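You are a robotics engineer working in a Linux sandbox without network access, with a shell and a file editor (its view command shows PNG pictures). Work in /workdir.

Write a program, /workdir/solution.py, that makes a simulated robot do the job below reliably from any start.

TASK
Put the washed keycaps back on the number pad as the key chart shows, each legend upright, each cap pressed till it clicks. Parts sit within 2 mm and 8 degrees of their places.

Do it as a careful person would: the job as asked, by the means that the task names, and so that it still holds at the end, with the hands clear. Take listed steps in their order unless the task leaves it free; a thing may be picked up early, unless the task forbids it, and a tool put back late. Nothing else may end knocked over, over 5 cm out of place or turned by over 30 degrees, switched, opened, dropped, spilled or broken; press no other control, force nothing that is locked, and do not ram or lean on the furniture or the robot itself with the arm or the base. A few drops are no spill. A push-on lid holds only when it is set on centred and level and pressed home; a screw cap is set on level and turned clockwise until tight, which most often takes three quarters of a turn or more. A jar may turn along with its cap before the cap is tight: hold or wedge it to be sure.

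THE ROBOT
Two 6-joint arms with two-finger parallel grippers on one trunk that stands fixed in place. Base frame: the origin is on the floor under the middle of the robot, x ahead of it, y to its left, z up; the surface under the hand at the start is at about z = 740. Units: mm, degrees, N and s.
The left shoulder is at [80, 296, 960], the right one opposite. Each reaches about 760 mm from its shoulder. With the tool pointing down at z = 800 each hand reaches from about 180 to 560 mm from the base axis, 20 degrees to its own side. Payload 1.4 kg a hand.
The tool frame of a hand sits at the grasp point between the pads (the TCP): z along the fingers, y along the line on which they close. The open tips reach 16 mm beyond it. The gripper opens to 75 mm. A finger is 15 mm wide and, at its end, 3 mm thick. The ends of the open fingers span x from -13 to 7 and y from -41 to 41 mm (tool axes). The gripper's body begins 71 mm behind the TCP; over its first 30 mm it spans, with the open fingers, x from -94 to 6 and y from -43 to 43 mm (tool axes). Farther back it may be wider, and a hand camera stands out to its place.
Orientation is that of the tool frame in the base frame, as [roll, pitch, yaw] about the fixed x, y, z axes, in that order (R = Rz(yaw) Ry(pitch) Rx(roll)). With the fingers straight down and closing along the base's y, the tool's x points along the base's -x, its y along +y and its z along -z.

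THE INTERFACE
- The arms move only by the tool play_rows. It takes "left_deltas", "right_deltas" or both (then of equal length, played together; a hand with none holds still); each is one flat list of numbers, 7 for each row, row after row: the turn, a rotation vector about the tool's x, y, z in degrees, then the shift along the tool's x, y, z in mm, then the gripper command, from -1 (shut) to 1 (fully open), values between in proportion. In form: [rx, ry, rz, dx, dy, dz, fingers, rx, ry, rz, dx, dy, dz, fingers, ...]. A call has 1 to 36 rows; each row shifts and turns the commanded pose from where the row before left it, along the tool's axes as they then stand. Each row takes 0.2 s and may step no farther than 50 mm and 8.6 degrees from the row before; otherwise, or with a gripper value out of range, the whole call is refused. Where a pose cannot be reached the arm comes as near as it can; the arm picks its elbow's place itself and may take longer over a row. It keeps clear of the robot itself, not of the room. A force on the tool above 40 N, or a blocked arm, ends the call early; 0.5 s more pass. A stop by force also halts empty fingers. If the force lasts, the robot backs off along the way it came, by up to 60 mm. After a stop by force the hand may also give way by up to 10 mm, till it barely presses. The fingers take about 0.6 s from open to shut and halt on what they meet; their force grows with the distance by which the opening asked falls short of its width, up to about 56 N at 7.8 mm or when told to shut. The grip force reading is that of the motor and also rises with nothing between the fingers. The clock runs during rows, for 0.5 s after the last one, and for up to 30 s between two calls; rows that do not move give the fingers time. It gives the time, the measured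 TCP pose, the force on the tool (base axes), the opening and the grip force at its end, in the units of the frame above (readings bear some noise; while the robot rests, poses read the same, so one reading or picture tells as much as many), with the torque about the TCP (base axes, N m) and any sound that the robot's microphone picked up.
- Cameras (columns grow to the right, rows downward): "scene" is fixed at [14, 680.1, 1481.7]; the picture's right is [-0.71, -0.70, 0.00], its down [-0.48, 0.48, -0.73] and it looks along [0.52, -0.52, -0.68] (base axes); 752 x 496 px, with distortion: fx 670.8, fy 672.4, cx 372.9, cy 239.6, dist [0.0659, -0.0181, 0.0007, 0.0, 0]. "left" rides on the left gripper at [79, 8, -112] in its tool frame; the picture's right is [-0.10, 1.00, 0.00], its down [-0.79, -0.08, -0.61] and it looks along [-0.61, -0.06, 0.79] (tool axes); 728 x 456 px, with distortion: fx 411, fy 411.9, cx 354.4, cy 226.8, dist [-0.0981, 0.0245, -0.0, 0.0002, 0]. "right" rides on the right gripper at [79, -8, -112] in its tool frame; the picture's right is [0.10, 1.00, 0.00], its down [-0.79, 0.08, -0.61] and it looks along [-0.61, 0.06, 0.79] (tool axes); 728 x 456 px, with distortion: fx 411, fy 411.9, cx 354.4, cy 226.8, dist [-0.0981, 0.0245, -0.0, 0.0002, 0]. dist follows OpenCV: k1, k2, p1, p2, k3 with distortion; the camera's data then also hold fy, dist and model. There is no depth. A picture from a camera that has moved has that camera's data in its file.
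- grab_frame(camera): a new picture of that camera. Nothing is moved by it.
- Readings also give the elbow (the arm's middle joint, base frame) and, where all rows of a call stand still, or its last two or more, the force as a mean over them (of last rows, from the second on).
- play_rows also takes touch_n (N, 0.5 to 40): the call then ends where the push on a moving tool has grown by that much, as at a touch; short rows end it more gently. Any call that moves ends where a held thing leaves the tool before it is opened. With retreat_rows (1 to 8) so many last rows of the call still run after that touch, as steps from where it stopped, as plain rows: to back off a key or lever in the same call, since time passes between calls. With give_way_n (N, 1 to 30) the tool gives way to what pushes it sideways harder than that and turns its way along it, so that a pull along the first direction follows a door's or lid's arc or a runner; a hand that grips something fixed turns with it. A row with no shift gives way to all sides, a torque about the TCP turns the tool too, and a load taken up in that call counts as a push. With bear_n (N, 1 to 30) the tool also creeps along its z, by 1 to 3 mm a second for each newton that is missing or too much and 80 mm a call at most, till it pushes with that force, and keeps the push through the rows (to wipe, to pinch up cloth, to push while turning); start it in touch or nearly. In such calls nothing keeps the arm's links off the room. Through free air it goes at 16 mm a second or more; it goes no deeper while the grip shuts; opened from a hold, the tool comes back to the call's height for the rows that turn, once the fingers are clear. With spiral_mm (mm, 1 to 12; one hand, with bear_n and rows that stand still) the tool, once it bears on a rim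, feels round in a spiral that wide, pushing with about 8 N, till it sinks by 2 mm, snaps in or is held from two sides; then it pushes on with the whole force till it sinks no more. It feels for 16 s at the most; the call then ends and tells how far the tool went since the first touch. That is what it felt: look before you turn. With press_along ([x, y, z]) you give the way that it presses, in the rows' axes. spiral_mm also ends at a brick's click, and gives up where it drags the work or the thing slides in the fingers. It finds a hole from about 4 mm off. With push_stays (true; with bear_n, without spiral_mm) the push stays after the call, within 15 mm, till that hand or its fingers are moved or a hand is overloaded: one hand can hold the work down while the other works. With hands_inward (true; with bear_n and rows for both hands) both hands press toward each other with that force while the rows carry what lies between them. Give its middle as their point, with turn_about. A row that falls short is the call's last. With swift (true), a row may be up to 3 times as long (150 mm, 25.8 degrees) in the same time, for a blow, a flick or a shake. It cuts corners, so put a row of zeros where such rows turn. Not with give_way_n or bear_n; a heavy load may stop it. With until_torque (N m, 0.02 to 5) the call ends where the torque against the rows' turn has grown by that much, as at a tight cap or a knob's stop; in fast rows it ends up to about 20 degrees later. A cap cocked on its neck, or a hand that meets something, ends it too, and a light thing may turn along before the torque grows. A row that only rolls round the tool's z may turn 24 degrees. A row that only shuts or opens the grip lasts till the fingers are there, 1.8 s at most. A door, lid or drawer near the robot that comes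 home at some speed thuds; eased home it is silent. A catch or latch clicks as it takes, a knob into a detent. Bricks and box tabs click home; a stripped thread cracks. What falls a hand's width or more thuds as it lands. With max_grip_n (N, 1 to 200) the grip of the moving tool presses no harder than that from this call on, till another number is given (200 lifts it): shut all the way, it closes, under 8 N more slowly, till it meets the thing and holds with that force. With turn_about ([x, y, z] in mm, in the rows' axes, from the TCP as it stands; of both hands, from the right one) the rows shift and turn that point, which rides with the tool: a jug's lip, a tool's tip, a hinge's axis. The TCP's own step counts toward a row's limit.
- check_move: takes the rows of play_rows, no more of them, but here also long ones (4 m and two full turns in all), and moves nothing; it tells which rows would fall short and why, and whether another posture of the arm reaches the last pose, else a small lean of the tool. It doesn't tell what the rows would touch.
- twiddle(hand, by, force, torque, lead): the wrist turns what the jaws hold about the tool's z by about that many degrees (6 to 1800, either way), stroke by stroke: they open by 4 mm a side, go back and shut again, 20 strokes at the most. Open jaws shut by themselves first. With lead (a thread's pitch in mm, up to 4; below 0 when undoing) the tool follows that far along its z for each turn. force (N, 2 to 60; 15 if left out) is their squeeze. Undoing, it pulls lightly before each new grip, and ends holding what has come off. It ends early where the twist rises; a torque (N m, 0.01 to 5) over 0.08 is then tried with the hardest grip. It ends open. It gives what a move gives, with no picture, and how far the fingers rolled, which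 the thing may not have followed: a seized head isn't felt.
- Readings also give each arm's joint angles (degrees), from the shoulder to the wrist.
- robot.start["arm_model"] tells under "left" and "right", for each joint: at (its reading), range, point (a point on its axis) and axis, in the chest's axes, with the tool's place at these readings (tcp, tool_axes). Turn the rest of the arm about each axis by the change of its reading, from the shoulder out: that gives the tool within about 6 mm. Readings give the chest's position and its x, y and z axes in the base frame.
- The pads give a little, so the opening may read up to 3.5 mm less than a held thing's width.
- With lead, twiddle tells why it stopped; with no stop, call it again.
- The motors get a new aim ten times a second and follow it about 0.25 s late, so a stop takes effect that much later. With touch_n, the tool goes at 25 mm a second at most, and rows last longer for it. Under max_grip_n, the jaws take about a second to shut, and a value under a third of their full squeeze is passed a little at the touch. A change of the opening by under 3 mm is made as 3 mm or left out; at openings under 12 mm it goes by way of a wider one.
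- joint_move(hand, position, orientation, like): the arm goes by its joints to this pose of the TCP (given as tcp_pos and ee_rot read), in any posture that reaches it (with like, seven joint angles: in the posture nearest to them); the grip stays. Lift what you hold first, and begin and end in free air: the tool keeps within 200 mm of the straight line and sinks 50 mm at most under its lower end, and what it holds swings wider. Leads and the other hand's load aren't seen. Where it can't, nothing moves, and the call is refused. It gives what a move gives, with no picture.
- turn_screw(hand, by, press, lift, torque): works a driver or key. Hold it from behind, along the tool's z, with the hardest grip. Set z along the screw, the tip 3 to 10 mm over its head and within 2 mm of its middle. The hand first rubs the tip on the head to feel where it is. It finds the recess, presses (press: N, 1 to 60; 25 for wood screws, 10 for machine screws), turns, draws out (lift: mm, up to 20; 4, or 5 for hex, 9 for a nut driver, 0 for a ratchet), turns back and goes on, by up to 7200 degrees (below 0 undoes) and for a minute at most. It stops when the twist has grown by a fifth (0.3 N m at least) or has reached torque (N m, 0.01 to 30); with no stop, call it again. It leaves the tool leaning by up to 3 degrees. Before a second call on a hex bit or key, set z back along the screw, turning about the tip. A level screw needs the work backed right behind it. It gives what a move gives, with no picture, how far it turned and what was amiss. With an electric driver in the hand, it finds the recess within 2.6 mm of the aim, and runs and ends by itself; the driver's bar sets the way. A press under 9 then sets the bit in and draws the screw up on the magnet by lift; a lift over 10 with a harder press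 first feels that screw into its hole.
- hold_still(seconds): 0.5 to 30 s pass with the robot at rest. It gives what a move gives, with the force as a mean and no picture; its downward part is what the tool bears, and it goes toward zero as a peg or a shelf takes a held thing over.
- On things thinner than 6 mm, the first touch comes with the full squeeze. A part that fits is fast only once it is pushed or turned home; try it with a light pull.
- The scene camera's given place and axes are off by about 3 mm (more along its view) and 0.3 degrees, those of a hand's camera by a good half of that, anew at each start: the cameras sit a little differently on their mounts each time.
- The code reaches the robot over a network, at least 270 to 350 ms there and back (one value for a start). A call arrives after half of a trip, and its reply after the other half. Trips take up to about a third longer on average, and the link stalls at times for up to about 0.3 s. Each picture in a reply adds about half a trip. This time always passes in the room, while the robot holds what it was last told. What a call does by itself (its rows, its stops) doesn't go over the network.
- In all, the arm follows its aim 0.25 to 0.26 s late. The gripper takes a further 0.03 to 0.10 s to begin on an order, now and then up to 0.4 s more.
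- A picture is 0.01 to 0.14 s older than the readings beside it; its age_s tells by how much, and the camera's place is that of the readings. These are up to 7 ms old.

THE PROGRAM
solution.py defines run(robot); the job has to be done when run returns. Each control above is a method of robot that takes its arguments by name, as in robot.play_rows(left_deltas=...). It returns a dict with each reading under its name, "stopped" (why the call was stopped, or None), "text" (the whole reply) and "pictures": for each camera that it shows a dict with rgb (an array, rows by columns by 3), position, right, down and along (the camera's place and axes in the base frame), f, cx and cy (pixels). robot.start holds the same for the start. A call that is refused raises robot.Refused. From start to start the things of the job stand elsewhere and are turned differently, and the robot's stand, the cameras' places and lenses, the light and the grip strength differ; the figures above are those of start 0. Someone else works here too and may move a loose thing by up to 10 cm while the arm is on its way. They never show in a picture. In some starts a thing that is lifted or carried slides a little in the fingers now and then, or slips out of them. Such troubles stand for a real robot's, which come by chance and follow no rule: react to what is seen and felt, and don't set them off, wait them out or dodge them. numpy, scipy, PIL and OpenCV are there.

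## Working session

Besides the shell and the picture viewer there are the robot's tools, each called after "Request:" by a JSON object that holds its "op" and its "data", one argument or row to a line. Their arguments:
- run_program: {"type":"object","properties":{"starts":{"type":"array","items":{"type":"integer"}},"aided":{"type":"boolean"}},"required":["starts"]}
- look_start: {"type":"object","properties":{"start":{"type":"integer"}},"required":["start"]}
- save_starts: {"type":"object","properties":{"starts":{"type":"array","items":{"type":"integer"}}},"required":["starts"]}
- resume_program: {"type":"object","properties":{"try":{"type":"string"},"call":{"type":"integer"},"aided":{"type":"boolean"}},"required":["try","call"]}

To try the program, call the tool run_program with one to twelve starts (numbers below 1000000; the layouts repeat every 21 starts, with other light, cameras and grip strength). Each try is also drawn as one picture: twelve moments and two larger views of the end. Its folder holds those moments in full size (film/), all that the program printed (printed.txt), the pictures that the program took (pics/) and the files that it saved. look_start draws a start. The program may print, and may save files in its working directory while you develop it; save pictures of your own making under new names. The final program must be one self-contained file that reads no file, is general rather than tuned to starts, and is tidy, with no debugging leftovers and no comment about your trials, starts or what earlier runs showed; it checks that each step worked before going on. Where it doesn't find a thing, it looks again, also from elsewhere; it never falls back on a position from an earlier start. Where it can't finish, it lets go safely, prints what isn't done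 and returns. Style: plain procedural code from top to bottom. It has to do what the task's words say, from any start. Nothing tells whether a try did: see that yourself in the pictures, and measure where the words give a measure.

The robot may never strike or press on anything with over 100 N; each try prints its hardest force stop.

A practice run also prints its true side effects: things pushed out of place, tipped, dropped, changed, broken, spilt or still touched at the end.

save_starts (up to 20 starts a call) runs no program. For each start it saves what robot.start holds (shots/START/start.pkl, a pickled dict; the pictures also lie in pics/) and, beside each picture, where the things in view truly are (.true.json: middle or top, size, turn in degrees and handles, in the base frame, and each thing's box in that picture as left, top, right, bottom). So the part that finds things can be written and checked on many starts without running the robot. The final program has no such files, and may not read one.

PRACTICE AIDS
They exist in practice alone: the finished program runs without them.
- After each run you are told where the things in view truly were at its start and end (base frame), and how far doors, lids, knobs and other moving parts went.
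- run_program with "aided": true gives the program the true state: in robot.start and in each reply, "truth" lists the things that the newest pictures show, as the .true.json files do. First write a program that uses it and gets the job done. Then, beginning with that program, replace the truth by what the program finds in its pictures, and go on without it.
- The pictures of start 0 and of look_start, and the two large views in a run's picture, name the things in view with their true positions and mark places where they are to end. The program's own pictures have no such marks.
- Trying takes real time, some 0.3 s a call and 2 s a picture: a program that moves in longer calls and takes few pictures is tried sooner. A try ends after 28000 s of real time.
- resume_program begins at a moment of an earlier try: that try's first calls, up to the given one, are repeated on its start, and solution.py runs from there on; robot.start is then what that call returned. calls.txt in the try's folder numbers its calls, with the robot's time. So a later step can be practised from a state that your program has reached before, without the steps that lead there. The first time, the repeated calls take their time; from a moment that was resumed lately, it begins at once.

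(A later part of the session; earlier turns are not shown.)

```bash
cd /workdir && cat src/e_legend.py src/f_world.py src/g_plan.py
```

```text
# ---------------------------------------------------------------- reading legends

# Each legend as pen strokes, in tenths of a millimetre to the right of and above the cap's middle.
STROKES = {
    "Num": "-49,-15 -49,18 -26,-15 -26,18 | -13,9 -12,-12 -5,-14 4,-13 4,9 | 18,-15 19,8 33,7 33,-15 | 33,7 47,8 49,-15",
    "/": "-7,-36 7,36",
    "*": "-2,15 -2,28 | -17,18 -2,15 12,18 | -11,2 -2,15 7,2",
    "-": "-28,15 30,15",
    "+": "-29,6 29,6 | 0,-23 0,35",
    ".": "0,-28 0,-30",
    "Enter": "-34,14 -51,14 -51,-13 -34,-13 | -51,1 -36,1 | -22,-14 -22,5 -6,5 -6,-14 | 7,12 7,-14 "
             "| 32,-12 20,-12 20,4 32,4 35,-3 20,-3 | 46,-13 46,6 51,7",
    "0": "0,33 13,28 19,10 19,-10 13,-28 0,-33 -13,-28 -19,-10 -19,10 -13,28 0,33",
    "1": "-15,24 3,33 3,-31 | -16,-31 21,-31",
    "2": "-19,21 -9,31 5,31 17,22 13,6 -14,-19 -21,-32 19,-32",
    "3": "-18,23 -9,32 10,31 19,19 9,1 -2,1 | 9,1 20,-16 14,-30 -7,-33 -20,-22",
    "4": "13,-32 13,32 5,29 -25,-17 22,-17",
    "5": "17,33 -15,33 -17,2 3,7 17,3 22,-16 12,-30 -6,-32 -19,-23",
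    "6": "16,25 2,33 -13,27 -20,6 -16,-25 -1,-33 16,-28 19,-8 11,3 -3,4 -20,-5 | -25,-50 25,-50",
    "7": "-19,32 22,32 0,-8 -6,-33",
    "8": "0,2 13,7 19,21 9,33 -9,33 -19,21 -13,7 0,2 15,-4 21,-19 11,-32 -11,-32 -21,-19 -15,-4 0,2",
    "9": "-19,-24 -6,-32 12,-27 20,-2 14,27 0,34 -17,29 -21,9 -11,-4 8,-3 19,8 | -25,-50 25,-50"}
KEYS = list(CHART)
UNLIKELY = 40.0
LEGIBLE = 0.68


def drawn_legend(key):
    """A key's legend at four pixels to the millimetre."""
    ink = np.zeros((720, 720), np.uint8)
    for stroke in STROKES[key].split("|"):
        points = np.array([point.split(",") for point in stroke.split()], int) * (4, -4) + 360
        cv2.polylines(ink, [points], False, 255, 30 if key in ("Num", "Enter", "*") else 46)
    ink = cv2.resize(ink, (72, 72), interpolation=cv2.INTER_AREA).astype(np.float32)
    return (ink + ink[::-1, ::-1]) / 2 if key in ("0", "/") else ink


LEGENDS = {key: drawn_legend(key) for key in KEYS}
SHIFTS = np.dstack(np.meshgrid(*[np.arange(-12, 13)] * 2, indexing="ij"))


def top_face(picture, T, kind):
    """The ink on the top of the cap at T without its shading, how the camera blurs it, and how much it can tell."""
    steps = (23.5 - np.arange(48)) / 4
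    points = apply(T, np.dstack([*np.meshgrid(steps, steps, indexing="ij"), np.full((48, 48), CAP_HEIGHT)]))
    grey = sampled(picture, picture["rgb"].mean(2), points)
    ink, shading = -np.log(grey + 5) if colour_of(kind) == LIGHT else grey, norm(T[:3, 3]) / 30
    pixels = project(picture, points)
    spread = np.c_[pixels[25, 24] - pixels[24, 24], pixels[24, 25] - pixels[24, 24]]
    blur = np.exp(-0.5 * np.square(SHIFTS[4:-4, 4:-4] @ spread.T / 0.8).sum(2)).astype(np.float32)
    return SimpleNamespace(ink=ink - cv2.GaussianBlur(ink, (0, 0), shading), shading=shading, blur=blur,
                           worth=min(abs(np.linalg.det(spread)) * 150, 60))


def likeness(face, key, quarter):
    """How well a face matches a legend turned by so many quarters, at each of the shifts."""
    legend = cv2.filter2D(np.rot90(LEGENDS[key], quarter), -1, face.blur)
    legend -= cv2.GaussianBlur(legend, (0, 0), face.shading)
    return np.maximum(cv2.matchTemplate(legend, face.ink, cv2.TM_CCOEFF_NORMED), 0)


def legend_shift(face, key, quarter=0):
    """How far from its place on the face the legend appears, ahead and aside; very far if it does not."""
    match = likeness(face, key, quarter)
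    S.match = match.max(), SHIFTS.reshape(-1, 2)[match.argmax()] / 4  #DEV
    return SHIFTS.reshape(-1, 2)[match.argmax()] / 4 if match.max() > LEGIBLE else np.full(2, 99.0)


def read_legend(face, kind):
    """For each key and quarter turn: how unlikely it is that the face shows that legend. None if it shows none."""
    doubt = np.full((len(KEYS), 4), np.inf)
    for i, key in enumerate(KEYS):
        for quarter in range(4):
            if colour_of(key) == colour_of(kind) and (np.roll(extra_size(key), quarter) == extra_size(kind)).all():
                doubt[i, quarter] = (face.worth * np.log(1.02 - likeness(face, key, quarter) ** 2)
                                     + 0.35 * np.square(SHIFTS).sum(2)).min()
    i, quarter = divmod(doubt.argmin(), 4)
    return np.minimum(doubt - doubt.min(), UNLIKELY) if norm(legend_shift(face, KEYS[i], quarter)) < 1.5 else None


# ---------------------------------------------------------------- keeping track of the things

CELL = 2.5
MAP = np.dstack(np.meshgrid(np.arange(50, 950, CELL), np.arange(-600, 750, CELL), TABLE_Z, indexing="ij"))
COARSE = MAP[::6, ::6]


def in_view(picture, points, hidden=None):
    """The share of these points, given in the camera's frame, that the picture shows."""
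    shown = np.ones(picture["rgb"].shape[:2]) if hidden is None else ~hidden
    return sampled(picture, shown, points.reshape(1, -1, 3)).mean()


def see_pad(hand, picture, front):
    """Fit the pad where it is expected or, failing that, wherever it is. Gives its pose in the camera's frame."""
    model, T = pad_model(S.seated), inv(camera_pose(hand)) @ pad_pose()
    good = lambda seen: seen.share > 0.65 and seen.count > 150
    if S.pad_found:
        shown = in_view(picture, apply(T, [seat(key)[:3, 3] for key in KEYS]), outline_mask(picture, joined(front)[0]))
        if shown < 0.3 or T[2, 3] > 420:
            return None
        seen = fit(picture, slid(picture, T, model, front, 30), model, front, (3, 3, 3, 8, 8, 8))
        print("      pad %.2f %d shown %.1f" % (seen.share, seen.count, shown), difference(camera_pose(hand) @ seen.T, pad_pose()))  #DEV
        if good(seen):
            S.doubt[PAD_STATE, PAD_STATE] += np.diag(np.square([0.3, 0.3, 0.15]))
            learn(hand, seen, on_pad=True)
            return seen.T
        if seen.share > 0.55 or seen.points < 300:
            return None
        S.pad_found = False
    seen = search_pad(hand, picture, front)
    print("      search %.2f %d" % (seen.share, seen.count), six(camera_pose(hand) @ seen.T))  #DEV
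    if not good(seen):
        return None
    T = camera_pose(hand) @ seen.T
    S.state[PAD_STATE], S.pad_found = (T[0, 3], T[1, 3], yaw_of(T)), True
    S.doubt[PAD_STATE, PAD_STATE] += np.diag(np.square([50, 50, 20]))
    learn(hand, seen, on_pad=True)
    return seen.T


def add_reading(cap, picture, T, hidden):
    """Read the legend of a cap that stands at T in the camera's frame, if its top is in plain view."""
    face = apply(T, [(x, y, CAP_HEIGHT) for x in (-5, 0, 5) for y in (-5, 0, 5)])
    doubt = read_legend(top_face(picture, T, cap.kind), cap.kind) if in_view(picture, face, hidden) > 0.99 else None
    if doubt is not None:
        total = np.minimum(cap.doubt, 0.75 * UNLIKELY) + doubt
        cap.doubt, cap.read = total - total.min(), True


def lose(cap, T):
    """Forget a cap, and mark the mat around T for a new search."""
    print("   LOSE", getattr(cap, "key", None), T[:3, 3])  #DEV
    S.caps = [other for other in S.caps if other is not cap]
    if cap.read:
        S.unknown[norm(COARSE[..., :2] - T[:2, 3], axis=2) < 130] = 3


def note_cap(hand, picture, seen, hidden):
    """Enter a fitted cap in the list of loose caps."""
    T, distance = camera_pose(hand) @ seen.T, norm(seen.T[:3, 3]) + (0 if seen.whole else 300)
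    cap = min(S.caps, key=lambda cap: norm(cap.T[:2, 3] - T[:2, 3]), default=None)
    if cap is not None and norm(cap.T[:2, 3] - T[:2, 3]) < 22:
        twist = wrap(yaw_of(T) - yaw_of(cap.T), 180 if extra_size(cap.kind).any() else 90)
        if seen.kind != cap.kind or abs(twist) > 20:
            if distance > max(cap.distance, 220):
                return
            S.caps = [other for other in S.caps if other is not cap]
            cap = None
    else:
        cap = None
    if cap is None:
        doubt = np.array([[10.0 * (colour_of(key) != colour_of(seen.kind))] * 4 for key in KEYS])
        cap, twist = SimpleNamespace(T=T, kind=seen.kind, doubt=doubt, read=False, distance=np.inf), 0
        S.caps.append(cap)
    yaw = yaw_of(cap.T) + twist
    if distance < cap.distance + 60 or distance < 220:
        cap.T, cap.distance = flat(*T[:2, 3], yaw), distance
    cap.seen = seen.T @ flat(0, 0, round(wrap(yaw - yaw_of(T)) / 90) * 90, 0)
    if seen.whole:
        add_reading(cap, picture, cap.seen, hidden)


def see_caps(hand, picture, front):
    """Find the loose caps in a picture, and forget those whose places are bare."""
    found, to_camera = find_caps(hand, picture, front), inv(camera_pose(hand))
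    hidden = outline_mask(picture, joined(front)[0])
    for cap in S.caps:
        cap.seen, T, model = None, to_camera @ cap.T, cap_model(cap.kind)
        near = [seen for seen in found if norm(seen.T[:3, 3] - T[:3, 3]) < 22]
        if T[2, 3] > 250 or any(seen.whole for seen in near):
            continue
        if in_view(picture, apply(T, model[0][0, 4:])) > 0.99:
            others = front + [placed(to_camera @ other.T, cap_model(other.kind)) for other in S.caps
                              if other is not cap and norm(other.T - cap.T) < 60]
            seen = fit_cap(picture, slid(picture, T, model, others, 18), cap.kind, others, (1.5, 1.5, 6, 4, 4, 4))
            if seen.share > 0.75 and seen.count > 25:
                seen.whole = True
                found = [other for other in found if not any(other is same for same in near)] + [seen]
    for seen in found:
        if seen.whole and seen.share > 0.75:
            learn(hand, seen)
    for seen in found:
        note_cap(hand, picture, seen, hidden)
    bare, to_camera = ~picture["things"] & ~hidden, inv(camera_pose(hand))
    around = block((0, 0), 7, 4, 0, CAP_HEIGHT)
    for cap in list(S.caps):
        if cap.seen is None and in_view(picture, apply(to_camera @ cap.T, around), ~bare) > 0.95:
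            lose(cap, cap.T)
    points = apply(to_camera, MAP)
    S.bare |= (sampled(picture, bare, points) > 0.99) & (points[..., 2] < 600)


def felt_height(hand, cap):
    """How high on its tapered sides the fingers hold the cap, by how far they have closed."""
    extra = extra_size(cap.kind)[abs(cap.grip[:2, 1]).argmax()]
    return (17.6 + 2 * extra - S.reading[hand + "_width"]) / 0.4


def squared(grip):
    """The grip after the shut fingers have centred the cap and turned its sides parallel to their faces."""
    twist = np.degrees(np.arctan2(-grip[0, 1], grip[1, 1]))
    R, tip = turn((0, 0, -wrap(twist, 90))) @ grip[:3, :3], apply(grip, TIP)
    tip[abs(R[:2, 1]).argmax()] = 0
    return frame(R, tip - R @ TIP)


def see_held(hand, picture, cap, others):
    """Check by its legend that the held cap has not moved; if it has, or is newly gripped, measure how it is held."""
    i, quarter = divmod(cap.doubt.argmin(), 4)
    mark = lambda T: legend_shift(top_face(picture, T, cap.kind), KEYS[i], quarter)
    cap.seen = T = inv(cap.grip @ S.mount[hand])
    if cap.mark is not None and norm(mark(T) - cap.mark) < 0.6:
        print("      held", S.match, "w", S.reading[hand + "_width"])  #DEV
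        return
    print("      moved?", mark(T), S.match[0], cap.mark, "tip", apply(cap.grip, TIP), "felt %.1f" % felt_height(hand, cap))  #DEV
    spread = (2.5, 2.5, 2.5, 1.2, 1.2, 1.2) if cap.mark is None else (6, 6, 6, 2, 2, 2)
    seen = fit_cap(picture, slid(picture, T, cap_model(cap.kind), others, 15), cap.kind, others, spread)
    slope = -seen.T[:3, 2] @ seen.T[:3, 3] / norm(seen.T[:3, 3])
    excess = felt_height(hand, cap) - apply(inv(S.mount[hand] @ seen.T), TIP)[2]
    grip = squared(inv(S.mount[hand] @ farther(seen.T, excess * slope / (slope ** 2 + 0.18))))
    cap.seen = inv(grip @ S.mount[hand])
    print("      REFIT %.2f %d" % (seen.share, seen.count), "turn", six(cap.grip @ S.mount[hand] @ cap.seen)[:3], "tip", apply(inv(S.mount[hand] @ cap.seen), TIP), "excess %.1f" % excess, mark(cap.seen), S.match[0])  #DEV
    if seen.share > 0.7 and abs(excess) < 1.5 and norm(mark(cap.seen)) < 1.2:
        cap.grip, cap.mark = grip, mark(cap.seen)
    else:
        cap.seen = None


def look(hand):
    """Take a picture and bring all that is known up to date."""
    picture = snapshot(hand)
    if S.reading[hand + "_width"] > 70:
        calibrate(hand, picture)
    front = [own_gripper(hand)]
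    held = [] if S.held is None else [placed(inv(S.held.grip @ S.mount[hand]), cap_model(S.held.kind))]
    S.pad_seen = see_pad(hand, picture, front + held)
    if S.pad_found:
        T = inv(camera_pose(hand)) @ pad_pose() if S.pad_seen is None else S.pad_seen
        front.append(placed(T, pad_model(S.seated)))
    if held:
        see_held(hand, picture, S.held, front)
    see_caps(hand, picture, front + held)
    return picture


def name_caps():
    """Give each cap, loose or held, the key that fits best with all the legends read."""
    caps = S.caps + ([] if S.held is None else [S.held])
    for cap in caps:
        cap.key = None
    caps = [cap for cap in caps if cap.read or cap.distance < 420]
    keys = [key for key in KEYS if key not in S.seated]
    if caps and keys:
        doubts = [[cap.doubt[KEYS.index(key)].min() + cap.distance / 200 + 3 * (not cap.read) for key in keys]
                  for cap in caps]
        for i, j in zip(*linear_sum_assignment(doubts)):
            caps[i].key = keys[j]


def upright_turns(cap):
    """The turns about its own axis after which the cap's frame may point to the top of its legend."""
    doubt = cap.doubt[KEYS.index(cap.key)]
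    return [90 * quarter for quarter in np.argsort(doubt) if doubt[quarter] < doubt.min() + 6]


def is_sure(cap):
    others = [cap.doubt[i].min() for i, key in enumerate(KEYS) if key != cap.key and key not in S.seated]
    turns = upright_turns(cap)
    return (cap.doubt[KEYS.index(cap.key)].min() + 12 < min(others, default=UNLIKELY)
            and (len(turns) == 1 or cap.key in ("0", "/", "+")))


# ---------------------------------------------------------------- planning

JOINT_LOW = np.array([-100, -60, 24, -82, 25, -112])
JOINT_HIGH = np.array([100, 112, 165, 82, 155, 112])
TRUNK_X = 205
GRIP_HEIGHT, FIRM_HEIGHT = 9.0, 7.5
WALL = 1000


def cells(points):
    return np.clip(((points[..., :2] - MAP[0, 0, :2]) / CELL).round().astype(int), 0, np.array(MAP.shape[:2]) - 1)


def obstacles(margin, without=None):
    """A map of how high things stand on the table. Wide areas at the back where no mat was seen count as walls."""
    heights, pad = np.zeros(MAP.shape[:2], np.float32), pad_pose()
    unseen = ~S.bare & (MAP[..., 0] > 600) & (norm(MAP - pad[:3, 3], axis=2) > 80)
    walls = cv2.morphologyEx(unseen.astype(np.uint8), cv2.MORPH_OPEN, np.ones((25, 25), np.uint8))
    solids = [apply(cap.T, cap_model(cap.kind)[0][0]) for cap in S.caps if cap is not without]
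    solids += [apply(pad, block((5, 0), (63, 47), (63, 47), 0, PLATE_Z)),
               apply(pad, block((0, 0), (48, 38), (48, 38), 0, SEAT_Z + CAP_HEIGHT))]
    for solid in solids:
        cv2.fillConvexPoly(heights, cells(solid[:4])[:, ::-1].astype(np.int32), solid[4, 2] - TABLE_Z)
    disc = lambda radius: cv2.getStructuringElement(cv2.MORPH_ELLIPSE, (2 * round(radius / CELL) + 1,) * 2)
    return cv2.dilate(heights, disc(margin)), cv2.dilate(walls, disc(12))


def along_edges(solids):
    solids = np.asarray(solids)
    parts = np.linspace(0, 1, 6)[:, None, None, None]
    return (solids[:, EDGES[:, 0]] * parts + solids[:, EDGES[:, 1]] * (1 - parts)).reshape(-1, 3)


def hand_points(hand, opening):
    """Points on the fingers, the gripper's body, the wrist and the camera, in the tool frame."""
    return along_edges([*gripper_model(opening)[0], block((-44, 0), 36, 36, -190, -85),
                        apply(pose(MOUNT[hand]), block((0, 0), 23, 23, -25, 2))])


def clearance(points, room):
    """How far the lowest of these points stays above what is under it. The wall at the back leans away."""
    heights, walls = room
    above = points[:, 2] - TABLE_Z
    if walls[tuple(cells(points - np.outer(above, (0.25, 0, 0))).T)].any():
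        return -WALL
    return (above - heights[tuple(cells(points).T)]).min()


def strain(hand, T):
    """How awkward the arm's posture is with the tool at T; infinite where it cannot get there."""
    q = inverse(hand, T)
    if (q > JOINT_LOW - 15).all() and (q < JOINT_HIGH + 15).all():
        q = joints_for(hand, T)
    if (q < JOINT_LOW).any() or (q > JOINT_HIGH).any() or (forward(hand, q)[0] @ S.mount[hand])[0, 3] < TRUNK_X:
        return np.inf
    return (q[5] / 90) ** 2 + ((q[4] - 90) / 45) ** 2 + (max(55 - q[2], 0) / 12) ** 2 + (max(abs(q[3]) - 60, 0) / 20) ** 2


def wide_opening(cap, turned):
    return 35 + 2 * extra_size(cap.kind)[int(turned % 180 == 0)]


def seating_grips(key):
    """The hands and tilts with which a cap can be set on this key's stem, and the strain of each."""
    grips = {(hand, tilt): strain(hand, pad_pose() @ seat(key) @ grip_pose(tilt, 0, GRIP_HEIGHT)) + abs(tilt - 28) / 10
             for hand in HANDS for tilt in (20, 24, 28, 32, 36)}
    return {grip: cost for grip, cost in grips.items() if cost < np.inf}


def grasps(cap, T, room, choices, direct=True):
    """Those of the choices of hand, turn and tilt by which the cap, standing at T, can be taken; easiest first."""
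    found = []
    for (hand, turned, tilt), cost in choices.items():
        grip = flat(0, 0, turned, 0) @ grip_pose(tilt, 0, GRIP_HEIGHT if direct else FIRM_HEIGHT)
        cost += strain(hand, T @ grip)
        points = np.r_[hand_points(hand, wide_opening(cap, turned)), np.linspace(TIP, MOUNT[hand][3:], 20)]
        if cost < np.inf and clearance(apply(T @ grip, points), room) > 4:
            found.append(SimpleNamespace(cost=cost, hand=hand, turned=turned, tilt=tilt, grip=grip, direct=direct))
    return sorted(found, key=lambda grasp: grasp.cost)


def direct_choices(cap):
    return {(hand, turned, tilt): cost for (hand, tilt), cost in seating_grips(cap.key).items()
            for turned in upright_turns(cap)}


def set_down_place(cap, hand, grip, room):
    """A free place and turn for a cap held with this grip, from which it can best be taken to its stem."""
    seating = seating_grips(cap.key)
    if not seating:
        return np.inf, None
    placer, tilt = min(seating, key=seating.get)
    turned = upright_turns(cap)[0]
    next_grip = flat(0, 0, turned, 0) @ grip_pose(tilt, 0, GRIP_HEIGHT)
    free = cv2.distanceTransform((room[0] == 0).astype(np.uint8), cv2.DIST_L2, 3) * CELL
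    spots = [(x, y) for x in range(330, 500, 30) for y in range(-120, 440, 30)]
    way = lambda spot: (norm(spot - cap.T[:2, 3]) + norm(spot - pad_pose()[:2, 3])) / 200
    wide = lambda spot: free[tuple(cells(spot))] - extra_size(cap.kind).max()
    options = []
    for spot in np.array(spots, float):
        for yaw in range(0, 360, 20) if wide(spot) > 20 else ():
            T = flat(*spot, yaw)
            q, then = inverse(hand, T @ grip), inverse(placer, T @ next_grip)
            if (q > JOINT_LOW + 5).all() and (q < JOINT_HIGH - 5).all():
                beyond = np.maximum(JOINT_LOW + 10 - then, then - JOINT_HIGH + 10).max()
                options.append(((q[5] / 90) ** 2 + (then[5] / 90) ** 2 + (max(60 - min(q[2], then[2]), 0) / 12) ** 2
                                + way(spot) + max(35 - wide(spot), 0) / 8 + (10 if beyond > 0 else 0), T))
    best = np.inf, None
    for cost, T in sorted(options, key=lambda option: option[0])[:150]:
        if cost > best[0]:
            break
        if strain(hand, T @ grip) < np.inf and clearance(apply(T @ grip, hand_points(hand, 54)), room) > 2:
            cost += 0 if grasps(cap, T, room, {(placer, turned, tilt): 0}) else 10
            best = min(best, (cost, T), key=lambda option: option[0])
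    return best


def best_grasp(cap):
    """The grasp that takes the cap straight to its stem or, failing that, to a better place on the mat."""
    room = obstacles(4, cap)
    options = grasps(cap, cap.T, room, direct_choices(cap))[:1]
    if options and options[0].cost < 6:
        return options[0]
    for hand in HANDS:
        for turned in (0, 90, 180, 270):
            choices = {(hand, turned, tilt): 3 + abs(tilt - 22) / 15 for tilt in (4, 12, 20, 28, 35, 41, 45, 48)}
            for grasp in grasps(cap, cap.T, room, choices, False)[:1]:
                grasp.cost += set_down_place(cap, hand, grasp.grip, room)[0]
                options.append(grasp)
    return min((grasp for grasp in options if grasp.cost < np.inf), key=lambda grasp: grasp.cost, default=None)


def way_to(hand, T):
    """Joint angles that lead to a pose over all obstacles, drawing the hand in where the wall is near."""
    ends, (heights, walls) = [S.joints[hand], joints_for(hand, T)], obstacles(14)
    room = np.maximum(heights, CAP_HEIGHT), walls
    points = hand_points(hand, S.opening[hand] or S.reading[hand + "_width"])
    if S.held is not None:
        points = np.r_[points, along_edges(apply(inv(S.held.grip), cap_model(S.held.kind)[0]))]
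    for radius in (np.inf, 540, 470, 400):
        stops = list(ends)
        for q in ends:
            tool = pose_at(hand, q)
            out = (tool[:3, 3] - arm_base(hand)) * (1, 1, 0)
            if norm(out) > radius:
                stops.insert(-1, joints_for(hand, shift(*out * (radius / norm(out) - 1)) @ tool))
        path = stops[:1]
        for start, end in zip(stops, stops[1:]):
            path += eased(start, end, int((abs(end - start) / (4, 4, 5, 5, 6, 7)).max()) + 2)
        gaps = np.array([clearance(apply(pose_at(hand, q), points), room) for q in path])
        if gaps[1:-1].min() > -WALL:
            break
    lifts = maximum_filter1d(np.where(gaps > -WALL, np.maximum(12 - gaps, 0), 0), 5)
    path = [q + (0, lift / forward(hand, q)[1][5, 1], 0, 0, 0, 0) for q, lift in zip(path, lifts)]
    return path + ends[1:]


def go(hand, T):
    renew_aim(hand)
    path = way_to(hand, T)
    play(hand, path)
    print("      went", S.read[hand][:3, 3] - forward(hand, path[-1])[0][:3, 3], S.joints[hand] - path[-1])  #DEV


def travel(hand, T, opening=None):
    """Bring a hand to a pose, with the other one out of the way."""
    for other in set(HANDS) - {hand} - S.parked:
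        park(other)
    if opening is not None:
        S.opening[hand] = opening
    go(hand, T)


def over_table(hand, heading, radius, tilt, height):
    return flat(*arm_base(hand)[:2], heading) @ shift(radius, 0, 0) @ grip_pose(tilt, 0, height)


def park(hand):
    go(hand, over_table(hand, 35 if hand == "left" else -35, 280, 0, 200))
    S.parked.add(hand)
```

```bash
cd /workdir && cat src/h_act.py src/z_dev.py dev/r1.py dev/build.sh dev/off.py
```

```text
# ---------------------------------------------------------------- searching the table

def search_area():
    reach = np.min([norm((COARSE - arm_base(hand))[..., :2], axis=2) for hand in HANDS], axis=0)
    return 1.0 * ((reach < 760) & (COARSE[..., 0] > 220) & (abs(COARSE[..., 1] - 80) < 500))


def survey_views():
    """Poses from which to look over the table, and how well each shows each part of it."""
    views = []
    for hand in HANDS:
        picture, mount = S.robot.start["pictures"][hand], pose(MOUNT[hand])
        shown = ~outline_mask(picture, apply(inv(mount), gripper_model(75)[0]), 15)
        shown = np.pad(shown[20:-20, 20:-20], 20)
        for inward in range(-24, 41, 8):
            for radius, tilt in ((280, -15), (400, -5), (485, 14), (500, 28)):
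                T = over_table(hand, -inward if hand == "left" else inward, radius, tilt, 115)
                points = apply(inv(T @ mount), COARSE)
                sharpness = np.clip((470 - norm(points, axis=2)) / 200, 0, 1)
                views.append(SimpleNamespace(hand=hand, T=T, shows=sampled(picture, shown, points) * sharpness))
    return views


def views_in_reach():
    return [view for view in S.views if strain(view.hand, view.T) < np.inf]


def look_from(view):
    travel(view.hand, view.T, 75)
    look(view.hand)
    S.unknown *= 1 - 0.85 * view.shows


def look_at(hand, place):
    """Look from where this hand sees a place on the table best."""
    near = norm(COARSE[..., :2] - place, axis=2) < 90
    look_from(max((view for view in views_in_reach() if view.hand == hand), key=lambda view: view.shows[near].sum()))


def explore():
    """Look where most is still unknown; False if no view would show much."""
    def worth(view):
        return (view.shows * S.unknown).sum() * (0.6 if view.hand in S.parked else 1)

    view = max(views_in_reach(), key=lambda view: worth(view) / (1 + norm(view.T[:3, 3] - S.read[view.hand][:3, 3]) / 800))
    print("EXPLORE", view.hand, view.T[:3, 3], "worth %.0f" % worth(view), "caps", len(S.caps))  #DEV
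    if worth(view) < 12:
        return False
    look_from(view)
    return True


def find_pad():
    """Look for the pad: first where it was last seen, or else in the middle of the table."""
    place = pad_pose()[:2, 3] if S.state[PAD_STATE].any() else COARSE[S.unknown > 0][:, :2].mean(0)
    look_at("left", place)
    S.unknown[norm(COARSE[..., :2] - place, axis=2) < 200] += 0 if S.pad_found else 1
    while not S.pad_found and explore():
        pass


def survey():
    """Find the pad with both hands' cameras, and then all the caps."""
    find_pad()
    if S.pad_found:
        look_at("right", pad_pose()[:2, 3])
    while sum(cap.distance < 450 for cap in S.caps) < len(KEYS) and explore():
        pass


# ---------------------------------------------------------------- handling a cap

def holding(hand):
    """Is the cap still between the fingers? If not, lift them clear and have it looked for."""
    if S.held is not None and S.reading[hand + "_width"] < 9:
        print("   DROPPED", S.held.key, true_of_key(S.held.key))  #DEV
        lose(S.held, tool_pose(hand))
        S.held = None
        rise(hand, 25)
    return S.held is not None


def is_listed(cap):
    return any(other is cap for other in S.caps)


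def hover_over(cap):
    """Look at a cap from just above until it is clear how to take it. Gives that grasp."""
    grasp = best_grasp(cap)
    for _ in range(3):
        if grasp is None:
            return None
        print("  hover", cap.key, grasp.hand, grasp.turned, grasp.tilt, "cost %.1f" % grasp.cost, cap.T[:2, 3], "yaw %.0f" % yaw_of(cap.T))  #DEV
        travel(grasp.hand, shift(0, 0, 32) @ cap.T @ grasp.grip, wide_opening(cap, grasp.turned))
        key, turns = cap.key, upright_turns(cap)
        look(grasp.hand)
        if is_listed(cap) and cap.seen is None:
            lose(cap, cap.T)
        name_caps()
        if not is_listed(cap) or cap.key != key:
            return None
        choice = {(grasp.hand, grasp.turned, grasp.tilt): 0}
        if set(turns) == set(upright_turns(cap)) and grasps(cap, cap.T, obstacles(3, cap), choice, grasp.direct):
            return grasp
        grasp = best_grasp(cap)
    return None


def is_held_high(cap):
    """Is the cap held level and so high on its sides that the fingers will fit between the keys?"""
    ahead, aside, height = apply(cap.grip, TIP)
    return cap.seen is not None and 7.8 < height < 10.2 and abs(ahead + aside) < 3 and abs(cap.grip[2, 1]) < 0.1


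def pick(cap):
    """Take a cap from the mat. Gives the hand that holds it."""
    grasp = hover_over(cap)
    if grasp is None:
        return None
    hand, along, lift, excess = grasp.hand, flat(0, 0, grasp.turned, 0), 0, 0
    opening, height = wide_opening(cap, grasp.turned), apply(grasp.grip, TIP)[2]
    for attempt in range(7):
        reach(hand, shift(0, 0, lift - excess) @ cap.T @ grasp.grip, 9, (1.3, 1.5, 0.6))
        look(hand)
        if not is_listed(cap) or cap.seen is None:
            break
        lift = np.clip((camera_pose(hand) @ cap.seen)[2, 3] - TABLE_Z, -4, 4)
        tip = apply(inv(S.mount[hand] @ cap.seen @ along), TIP)
        twist = wrap(yaw_of(inv(cap.T @ along) @ tool_pose(hand)) - 180)
        print("  at cap", tip, "twist %.1f lift %.1f" % (twist, lift))  #DEV
        miss = np.r_[tip - (0, 0, height - excess), twist] / (2, 2.2, 0.9 if grasp.direct else 1.7, 4)
        if abs(miss).max() > 1 + 0.1 * attempt:
            continue
        send(hand, [0], max_grip_n=25)
        if S.reading[hand + "_width"] > 9:
            R = (inv(cap.T @ along) @ tool_pose(hand))[:3, :3]
            cap.grip, cap.mark = squared(along @ frame(R, tip - R @ TIP)), None
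            print("  GRIP h %.1f felt %.1f" % (tip[2], felt_height(hand, cap)), S.reading[hand + "_finger_force"])  #DEV
            see_held(hand, snapshot(hand), cap, [own_gripper(hand)])
            if attempt > 4 or (is_held_high(cap) if grasp.direct else felt_height(hand, cap) < 10):
                S.caps, S.held = [other for other in S.caps if other is not cap], cap
                break
            excess = np.clip(0.7 * (felt_height(hand, cap) - tip[2]), -1.5, 1.5)
        send(hand, [opening])
    rise(hand, 22)
    return hand if holding(hand) else None


def let_go(hand, opening):
    ease_off(hand)
    send(hand, [opening])
    S.held = None
    rise(hand, 30)


def set_down(hand):
    """Stand the held cap on a free place of the mat, turned so that it can be taken to its stem."""
    cap = S.held
    cap.T = tool_pose(hand) @ inv(cap.grip)
    for attempt in range(3):
        place = set_down_place(cap, hand, cap.grip, obstacles(4))[1]
        if place is None:
            place = flat(*cap.T[:2, 3], yaw_of(cap.T))
        print("  set down", cap.key, hand, place[:2, 3], "yaw %.0f" % yaw_of(place))  #DEV
        travel(hand, shift(0, 0, 22) @ place @ cap.grip)
        if not holding(hand):
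            return
        look(hand)
        if all(norm((other.T - place)[:2, 3]) > 30 for other in S.caps):
            break
    T = place @ cap.grip
    lower(hand, T, 6)
    if holding(hand):
        let_go(hand, S.reading[hand + "_width"] + 18)
        cap.T, cap.distance = place, 200
        S.caps.append(cap)


def can_seat(hand):
    """If the held cap is known for sure and held so that this hand can seat it, turn its frame upright."""
    cap = S.held
    if cap.key is None or not is_held_high(cap) or not is_sure(cap) or not S.pad_found:
        return False
    for turned in upright_turns(cap):
        grip = flat(0, 0, -turned, 0) @ cap.grip
        if abs(wrap(yaw_of(grip) - 180)) < 20 and strain(hand, pad_pose() @ seat(cap.key) @ grip) < np.inf:
            cap.grip, cap.doubt = grip, np.roll(cap.doubt, -turned // 90, axis=1)
            cap.mark = turn((0, 0, -turned))[:2, :2] @ cap.mark
            return True
    return False


def off_seat(hand):
    """Look, and tell how the held cap is turned and shifted from its seat."""
    look(hand)
    if S.pad_seen is None:
        return None
    off = six(inv(S.held.grip @ S.mount[hand] @ S.pad_seen @ seat(S.held.key)))
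    print("  off seat", off, "F", S.reading[hand + "_force"], true_of_key(S.held.key))  #DEV
    return off


def takes_stem(hand):
    """Under a light push, has the held cap sunk as deep as only its socket allows? Distance is hard to see."""
    known = S.state, S.doubt.copy()
    off = off_seat(hand)
    S.state, S.doubt = known
    if off is None:
        return False
    ray = inv(S.pad_seen @ seat(S.held.key))[:3, 3]
    ray, miss = ray / norm(ray), off[3:] + (0, 0, 2.1)
    return abs(miss @ ray) < 3 and norm(np.cross(miss, ray)) < 1.3


def click(hand):
    """Press harder and harder until a click is heard."""
    for force in (14, 20, 27):
        if "snap" in push(hand, force):
            print("  clicked at", force)  #DEV
            return True
        if S.reading["stopped"]:
            break
    return False


def seat_cap(hand):
    """Set the held cap on its stem and press it till it clicks. The cap stays in the hand if it misses the stem."""
    cap = S.held
    above = lambda height: pad_pose() @ shift(-0.2, 0, height) @ seat(cap.key) @ cap.grip
    travel(hand, above(25))
    if holding(hand):
        look(hand)
    for attempt in range(7):
        if not holding(hand) or not can_seat(hand):
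            return
        reach(hand, above(16), 7, (0.8, 0.7, 2))
        off = off_seat(hand) if holding(hand) else None
        if off is None or cap.seen is None or norm(off[3:5] + (0.2, 0)) > 1.1 + 0.12 * attempt or norm(off[:3]) > 4 + 0.3 * attempt:
            continue
        clicked = "snap" in lower(hand, above(0), 7)
        if clicked or holding(hand) and takes_stem(hand):
            clicked = clicked or click(hand)
            if holding(hand):
                let_go(hand, S.reading[hand + "_width"] + 3.3)
            S.seated |= {cap.key} if clicked else set()
            sits = sits_on_stem(hand, cap.key)
            print("  SEATED", cap.key, sits, "clicked", clicked, S.match, true_of_key(cap.key))  #DEV
            if sits and not clicked:
                press_from_above(cap.key)
            return
        print("  NOT SEATED")  #DEV
        if holding(hand):
            ease_off(hand)
            rise(hand, 24)


def sits_on_stem(hand, key):
    """Look: does the key's legend stand upright in its place on the pad?"""
    picture = look(hand)
    if S.pad_seen is None:
        return False
    return norm(legend_shift(top_face(picture, S.pad_seen @ shift(0, 0, 0.5) @ seat(key), key), key)) < 2


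def press_from_above(key):
    """Click a cap that sits loosely on its stem, with the tips of the shut fingers."""
    grips = seating_grips(key)
    hand, tilt = min(grips, key=grips.get)
    above = lambda height: pad_pose() @ seat(key) @ grip_pose(tilt, 0, CAP_HEIGHT + height)
    S.seated.add(key)
    travel(hand, above(22), 0)
    for _ in range(2):
        look(hand)
        reach(hand, above(8), 7, (1.2, 1.2, 2))
    clicked = "snap" in lower(hand, above(0), 7) or click(hand)
    print("  PRESSED", key, clicked)  #DEV
    ease_off(hand)
    rise(hand, 30)


# ---------------------------------------------------------------- the job

ORDER = ("-", "*", "/", "Num", "+", "9", "8", "7", "6", "5", "4", "Enter", "3", "2", "1", ".", "0")


def next_cap():
    """The first cap in order that can be taken, searching for those that are missing."""
    for key in ORDER:
        while key not in S.seated:
            name_caps()
            cap = next((cap for cap in S.caps if cap.key == key), None)
            if cap is not None and S.misses[key] < 8 and best_grasp(cap) is not None:
                return cap
            print("  no cap or grasp for", key, cap and cap.T[:2, 3])  #DEV
            if not explore():
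                break
    return None


def work():
    searches = 0
    while len(S.seated) < len(KEYS) and searches < 2:
        checkpoint()  #DEV
        if not S.pad_found:
            find_pad()
        cap = next_cap() if S.pad_found else None
        if cap is None:
            S.unknown, searches = search_area(), searches + 1
            continue
        S.misses[cap.key] += 1
        print("CAP", cap.key, "time %.0f" % S.reading["time_s"], true_of_key(cap.key))  #DEV
        hand = pick(cap)
        if hand is not None and can_seat(hand):
            seat_cap(hand)
        if S.held is not None:
            set_down(hand)
        if len(S.seated) >= STOP_AFTER:  #DEV
            break  #DEV


DEBUG = True
import pickle, time, copy
np.set_printoptions(precision=2, suppress=True, linewidth=200)
LOG = []
WALL_TIME = {}
T0 = time.time()
class Counter:
    def __init__(self, robot, n=0, start=None):
        self.r, self.n, self.Refused, self.truth = robot, n, robot.Refused, robot.start.get("truth")
        self.start = dict(start or {}, **robot.start)
        if start: self.start.update({k: start[k] for k in ("arm_model", "chest position", "pictures")})
    def __getattr__(self, name):
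        def call(**k):
            self.n += 1
            if self.n > MAX_CALLS: raise RuntimeError('too many calls')
            t0 = time.time(); r = getattr(self.r, name)(**k); WALL_TIME[name] = WALL_TIME.get(name, 0) + np.array([1, time.time() - t0])
            if r.get("truth"): self.truth = r["truth"]
            return r
        return call
def true_of(word):
    return [(t["name"][:-7], t.get("centre"), t.get("yaw"), {k: v for k, v in t.items() if k not in ("name", "centre", "yaw", "size", "box")}) for t in S.robot.truth or [] if word in t["name"]]
def trace(hand, n):
    r = S.reading
    extra = [l for l in r["text"].split("\n") if not l.startswith(("left", "right", "chest", "time_s"))]
    print("   #%d t %.0f %s %2d rows p" % (S.robot.n, r["time_s"], hand[0], n), r[hand + "_tcp_pos"], "aim-q", S.aim_joints[hand] - S.joints[hand], "F", r[hand + "_force"], "w", r[hand + "_width"], r[hand + "_finger_force"], extra or "", flush=True)
def keep(hand, picture, reply, tag=""):
    picture["n"] = len(LOG)
    LOG.append(dict(h=hand, pic=dict(reply["pictures"][hand], marks=picture.setdefault("marks", [])), call=S.robot.n, truth=reply.get("truth"), tag=tag, r={k: v for k, v in S.reading.items() if k not in ("pictures", "truth")}, state=S.state.copy(), mount=S.mount[hand].copy(), aim=dict(S.aim_joints), seated=set(S.seated), read=S.read[hand], q=S.joints[hand]))
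def plain_start():
    return {k: v for k, v in S.robot.start.items() if k not in ("truth",)}
def dump():
    pickle.dump((plain_start(), LOG), open("log.pkl", "wb"))
def checkpoint():
    d = {k: v for k, v in vars(S).items() if k != "robot"}
    d["reading"] = {k: v for k, v in S.reading.items() if k not in ("pictures", "truth")}
    d.pop("views", None)
    pickle.dump((plain_start() if not getattr(S, "saved", 0) else None, d), open("ck%d.pkl" % S.robot.n, "wb")); S.saved = S.robot.n if not getattr(S, "saved", 0) else S.saved
    print("checkpoint", S.robot.n, "wall %.0f cpu %.0f" % (time.time() - T0, time.process_time()), WALL_TIME, flush=True)
def restore(robot, folder, n):
    start, d = pickle.load(open("/workdir/runs/%s/ck%d.pkl" % (folder, n), "rb"))
    start = start or pickle.load(open("/workdir/runs/%s/ck%d.pkl" % (folder, d["saved"]), "rb"))[0]
    vars(S).update(d)
    S.robot = Counter(robot, n, start); S.views = survey_views(); S.saved = 0
import builtins
OUT = None
def print(*a, **k):
    global OUT
    if not hasattr(getattr(S, "robot", None), "n"):
        return builtins.print(*a, **k)
    OUT = OUT or open("out.txt", "w")
    k.pop("flush", None)
    builtins.print(*a, **k, file=OUT, flush=True)
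np.set_printoptions(legacy="1.25")
STOP_AFTER = 99
MAX_CALLS = 850
NAMES = dict(zip("0123456789", "zero one two three four five six seven eight nine".split()), **{"Num": "num", "/": "slash", "*": "star", "-": "minus", "+": "plus", "Enter": "enter", ".": "point"})
def true_of_key(key):
    return [(t["centre"], t["yaw"], t["tilt"], t["foot_top_z"]) for t in S.robot.truth or [] if "keycap" in t["name"] and (NAMES.get(key, "?") in t["name"] or key == "." and "dot" in t["name"])]
def restore_at(robot, folder, n):
    import glob, re
    k = max(x for x in (int(re.findall(r"ck(\d+)", f)[0]) for f in glob.glob("/workdir/runs/%s/ck*.pkl" % folder)) if x <= n)
    restore(robot, folder, k); S.robot.n = n
    if k < n:
        take_reading(robot.start); S.fresh = {h: 0 for h in HANDS}
        S.aim, S.aim_joints = dict(S.read), dict(S.joints)
        S.opening = {h: 0 if S.reading[h + "_finger_force"] > 3 else S.reading[h + "_width"] for h in HANDS}
        S.parked = {h for h in S.parked if S.read[h][2, 3] > 900}
STOP_AFTER = 99
def run(robot):
    try:
        begin(Counter(robot))
        for hand in HANDS:
            calibrate(hand, developed(robot.start["pictures"][hand]))
        survey()
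        work()
        for hand in HANDS:
            if hand not in S.parked: park(hand)
    finally:
        dump()
#!/bin/bash
# usage: build.sh [extra.py]  -> development build
cd /workdir; cat src/[a-y]_*.py src/z_dev.py > dev/lib.py; cat dev/lib.py $1 > solution.py
import pickle,sys,time,json,numpy as np,cv2
from types import SimpleNamespace as NS
from lib import *
from e0 import hcat,vcat,kname as _k
def kname(n):
    k=_k(n);return {'num':'Num','enter':'Enter'}.get(k,k)
def load_start(s):
    d=pickle.load(open(f'/workdir/shots/{s}/start.pkl','rb'));begin(NS(start=d));S.seated=set();return d
def truth(s):
    th={}
    for c in ['scene','left','right']:
        for t in json.load(open(f'/workdir/shots/{s}/pics/000_{c}.true.json'))['things']:
            if t['name'].endswith('keycap'):th[kname(t['name'])]=t
    return th
def fl(p):
    p=developed(p);p.pop('marks',None);return p
def marks(p,sc=2,box=None,gamma=1):
    im=cv2.resize((255*np.clip(p['rgb'][:,:,::-1]/255,0,1)**gamma).astype('u1'),None,fx=sc,fy=sc,interpolation=cv2.INTER_CUBIC)
    for u,g in p.get('marks',[]):
        for a,o in zip(((u+.5)*sc-.5).round().astype(int),g):cv2.circle(im,tuple(a),0 if sc<3 else 1,(0,255,255) if o else (255,0,255),-1)
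    if box is not None:im=im[int(box[1]*sc):int(box[3]*sc),int(box[0]*sc):int(box[2]*sc)]
    return im
def load_run(run):
    import os
    if not os.path.exists(f'/workdir/runs/{run}/pics.npy'): os.system(f'python3 /workdir/dev/mk.py /workdir/runs/{run}')
    st,log=pickle.load(open(f'/workdir/runs/{run}/lite.pkl','rb'));P=np.load(f'/workdir/runs/{run}/pics.npy',mmap_mode='r')
    for i,d in enumerate(log):d['pic']['rgb']=P[i]
    begin(NS(start=st));return log
def use(d):
    h=d['h'];S.reading=d['r'];S.state=d['state'].copy();S.mount[h]=d['mount'];S.read[h]=d['read'];S.joints[h]=d['q'];S.seated=set(d['seated']);return h,fl(d['pic'])
import lib
def replay(d):
    h=d['h'];S.reading=d['r'];S.opening[h]=d['r'][h+'_width']
    def snap(h,tag=''):
        take_pose(h,d['read'],d['q']);return fl(d['pic'])
    lib.snapshot=snap;return look(h)
def quiet():lib.print=lambda *a,**k:None
def all_truth(log):
    th={}
    for d in log:
        for t in d['truth'] or []:
            if 'keycap' in t['name']:th.setdefault(kname(t['name']),t)
    return th
def load_ck(run,n):
    import glob,re
    ns=sorted(int(re.findall(r'ck(\d+)',f)[0]) for f in glob.glob(f'/workdir/runs/{run}/ck*.pkl'))
    k=max(x for x in ns if x<=n)
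    vars(S).update(pickle.load(open(f'/workdir/runs/{run}/ck{k}.pkl','rb'))[1]);return k
```

```bash
cd /workdir && cat dev/s4.py | head -30; for s in 0 4 7 10 11; do echo "== $s"; grep -n -B4 "DROPPED" runs/028_start$s/out.txt | grep -E "^[0-9]+.   #|DROPPED" | cut -c1-230; done
```

```text
import sys,re,numpy as np
num=lambda s:np.array([float(x) for x in re.findall(r'-?\d+\.?\d*',s)])
for d in sys.argv[1:]:
    L=open(d+'/out.txt').read().split('\n');last=None;n=0;ev=[];lifts=0;prev=''
    for i,l in enumerate(L):
        if l.startswith('CAP'): key=l.split()[1]
        if 'GRIP h' in l: felt=l.split()[4];since=0
        if 'moved?' in l and 'None' not in l: ev.append('\n   %s #%s moved %s -> %s'%(key,call,l.split('moved?')[1][:90],L[i+1].strip()[6:100]))
        m=re.match(r'   #(\d+) t (\d+) (.) +(\d+) rows p \[(.*?)\].* w (\S+) (\S+)',l)
        if m:
            call=m.group(1);w,f=float(m.group(6)),float(m.group(7));p=num(m.group(5))
            if last and last[1]>15 and last[0]>9 and int(m.group(4))>1:
                since+=1;lifts+=since==1
                if abs(w-last[0])>0.45: ev.append('\n   %s #%s lift %d step %d rows %s felt %s w %.1f->%.1f moved %.0f'%(key,call,lifts,since,m.group(4),felt,last[0],w,np.linalg.norm(p-last[2])))
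            last=w,f,p
    print(d,'lifts',lifts,*[e for e in ev if ' lift ' in e or '-m' in sys.argv[0]])
== 0
51-   #29 t 72 l  8 rows p [404.4, 125.0, 783.8] aim-q [ 0.06 -0.53  0.05 -0.13 -0.03 -0.  ] F [2.6, -1.4, -1.0] w 14.3 21.6 
52-   #30 t 75 l 23 rows p [469.1, 101.6, 817.9] aim-q [0. 0. 0. 0. 0. 0.] F [-1.1, -0.1, 0.5] w 0.0 9.1 ['stopped in row 11 (left hand): the held thing left the tool; the commanded pose is now the measured one']
54:   DROPPED - [([387.0, 164.0, 748.0], 121.0, 102, [738.0, 758.0])]
608-   #270 t 620 l  8 rows p [537.4, 419.5, 794.5] aim-q [-0.03 -0.27  0.16  0.4  -0.    0.01] F [3.1, 1.7, -0.8] w 14.1 21.3 
609-   #271 t 624 l 16 rows p [540.4, 165.6, 819.8] aim-q [0. 0. 0. 0. 0. 0.] F [-0.1, -0.3, -0.5] w 0.0 28.0 ['stopped in row 12 (left hand): the held thing left the tool; the commanded pose is now the measured one']
611:   DROPPED 8 [([584.0, 240.0, 748.0], -110.0, 102, [738.0, 758.0])]
== 4
940-   #438 t 812 l  8 rows p [477.9, 212.9, 778.6] aim-q [-0.    0.   -0.27 -0.28  0.03  0.05] F [1.8, -0.5, -0.4] w 14.1 23.6 
941-   #439 t 817 l 20 rows p [559.4, 56.4, 808.8] aim-q [0. 0. 0. 0. 0. 0.] F [-3.2, 1.7, -0.6] w 0.0 38.2 ['stopped in row 16 (left hand): the held thing left the tool; the commanded pose is now the measured one']
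943:   DROPPED * [([552.0, 68.0, 769.0], -136.0, 46, [756.0, 783.0])]
1480-   #669 t 1266 l  8 rows p [422.7, 77.7, 776.3] aim-q [-0.01  0.06 -0.19  0.25  0.04  0.04] F [0.5, -1.7, -0.2] w 13.8 24.9 
1481-   #670 t 1269 l 19 rows p [508.6, 64.0, 806.0] aim-q [0. 0. 0. 0. 0. 0.] F [-1.3, 0.6, 0.3] w 0.0 38.8 ['heard: thud', 'stopped in row 10 (left hand): the held thing left the tool; the commanded pose is now the measured one'
1483:   DROPPED / [([453.0, 15.0, 748.0], 16.0, 102, [738.0, 758.0])]
1567-   #707 t 1355 l  8 rows p [330.0, -68.3, 789.2] aim-q [ 0.02 -0.61  0.09 -0.57 -0.01  0.02] F [-1.2, 0.9, -1.6] w 13.8 25.0 
1568-   #708 t 1364 l 37 rows p [540.6, 33.6, 808.8] aim-q [0. 0. 0. 0. 0. 0.] F [1.1, -0.9, 2.4] w 0.0 38.8 ['stopped in row 36 (left hand): the held thing left the tool; the commanded pose is now the measured one']
1570:   DROPPED + [([550.0, 16.0, 765.0], -168.0, 144, [755.0, 775.0])]
== 7
627-   #273 t 608 l  8 rows p [560.3, 279.0, 785.6] aim-q [ 0.04  0.08 -0.12  0.22  0.01 -0.04] F [3.3, -0.1, -0.5] w 14.0 20.9 
629-   #274 t 613 l 30 rows p [492.0, 252.2, 787.8] aim-q [0. 0. 0. 0. 0. 0.] F [1.7, 0.6, -0.6] w 0.0 23.0 ['stopped in row 20 (left hand): the held thing left the tool; the commanded pose is now the measured one']
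631:   DROPPED Num [([447.0, 269.0, 746.0], 128.0, 180, [740.0, 752.0])]
1386-   #576 t 1257 l  8 rows p [362.0, 79.2, 791.0] aim-q [-0.07  0.65  0.09  0.13  0.04  0.09] F [2.0, -0.8, 0.4] w 14.0 21.6 
1387-   #577 t 1261 l 22 rows p [445.8, 118.1, 810.3] aim-q [0. 0. 0. 0. 0. 0.] F [-0.2, -0.2, 0.2] w 0.0 30.1 ['stopped in row 12 (left hand): the held thing left the tool; the commanded pose is now the measured one']
1389:   DROPPED 3 [([499.0, -5.0, 746.0], -54.0, 180, [740.0, 752.0])]
== 10
367-   #156 t 382 l  8 rows p [484.2, 205.7, 786.9] aim-q [-0.01  0.03  0.14  0.28  0.03 -0.08] F [1.4, -0.8, -0.2] w 13.9 22.2 ['stops so far: 1']
368-   #157 t 385 l 16 rows p [556.5, 57.8, 817.4] aim-q [0. 0. 0. 0. 0. 0.] F [-0.6, 0.8, -0.9] w 0.0 29.6 ['stops so far: 1', 'stopped in row 11 (left hand): the held thing left the tool; the commanded pose is now the measured o
370:   DROPPED * [([569.0, 128.0, 746.0], -16.0, 180, [740.0, 752.0])]
533-   #230 t 554 l  8 rows p [371.3, 16.1, 786.2] aim-q [ 0.07 -0.1   0.01 -0.09  0.1   0.12] F [-0.3, -1.6, -1.0] w 13.9 21.9 ['stops so far: 1']
534-   #231 t 557 l 16 rows p [478.2, 22.1, 810.7] aim-q [0. 0. 0. 0. 0. 0.] F [0.6, 0.4, 0.2] w 0.0 19.5 ['stops so far: 1', 'stopped in row 8 (left hand): the held thing left the tool; the commanded pose is now the measured one'
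536:   DROPPED / [([449.0, 6.0, 748.0], 88.0, 102, [738.0, 758.0])]
== 11
543-   #259 t 590 l  8 rows p [478.5, -73.6, 797.0] aim-q [-0.01 -0.08 -0.04  0.61 -0.04  0.01] F [4.1, -3.7, 0.0] w 14.2 22.3 
544-   #260 t 594 l 20 rows p [528.5, 22.5, 829.3] aim-q [0. 0. 0. 0. 0. 0.] F [0.2, -0.2, 0.1] w 0.0 10.0 ['stopped in row 13 (left hand): the held thing left the tool; the commanded pose is now the measured one']
546:   DROPPED 8 [([480.0, -52.0, 746.0], -16.0, 180, [740.0, 752.0])]
1198-   #540 t 1227 l  8 rows p [445.6, 148.0, 792.6] aim-q [ 0.03 -0.21  0.06 -0.46 -0.09 -0.04] F [0.9, 0.8, -1.4] w 13.8 21.9 
1199-   #541 t 1231 l 18 rows p [497.8, 68.3, 822.1] aim-q [0. 0. 0. 0. 0. 0.] F [-0.1, 0.3, 0.1] w 0.0 34.2 ['stopped in row 16 (left hand): the held thing left the tool; the commanded pose is now the measured one']
1201:   DROPPED 1 [([485.0, 83.0, 764.0], 2.0, 102, [754.0, 774.0])]
```

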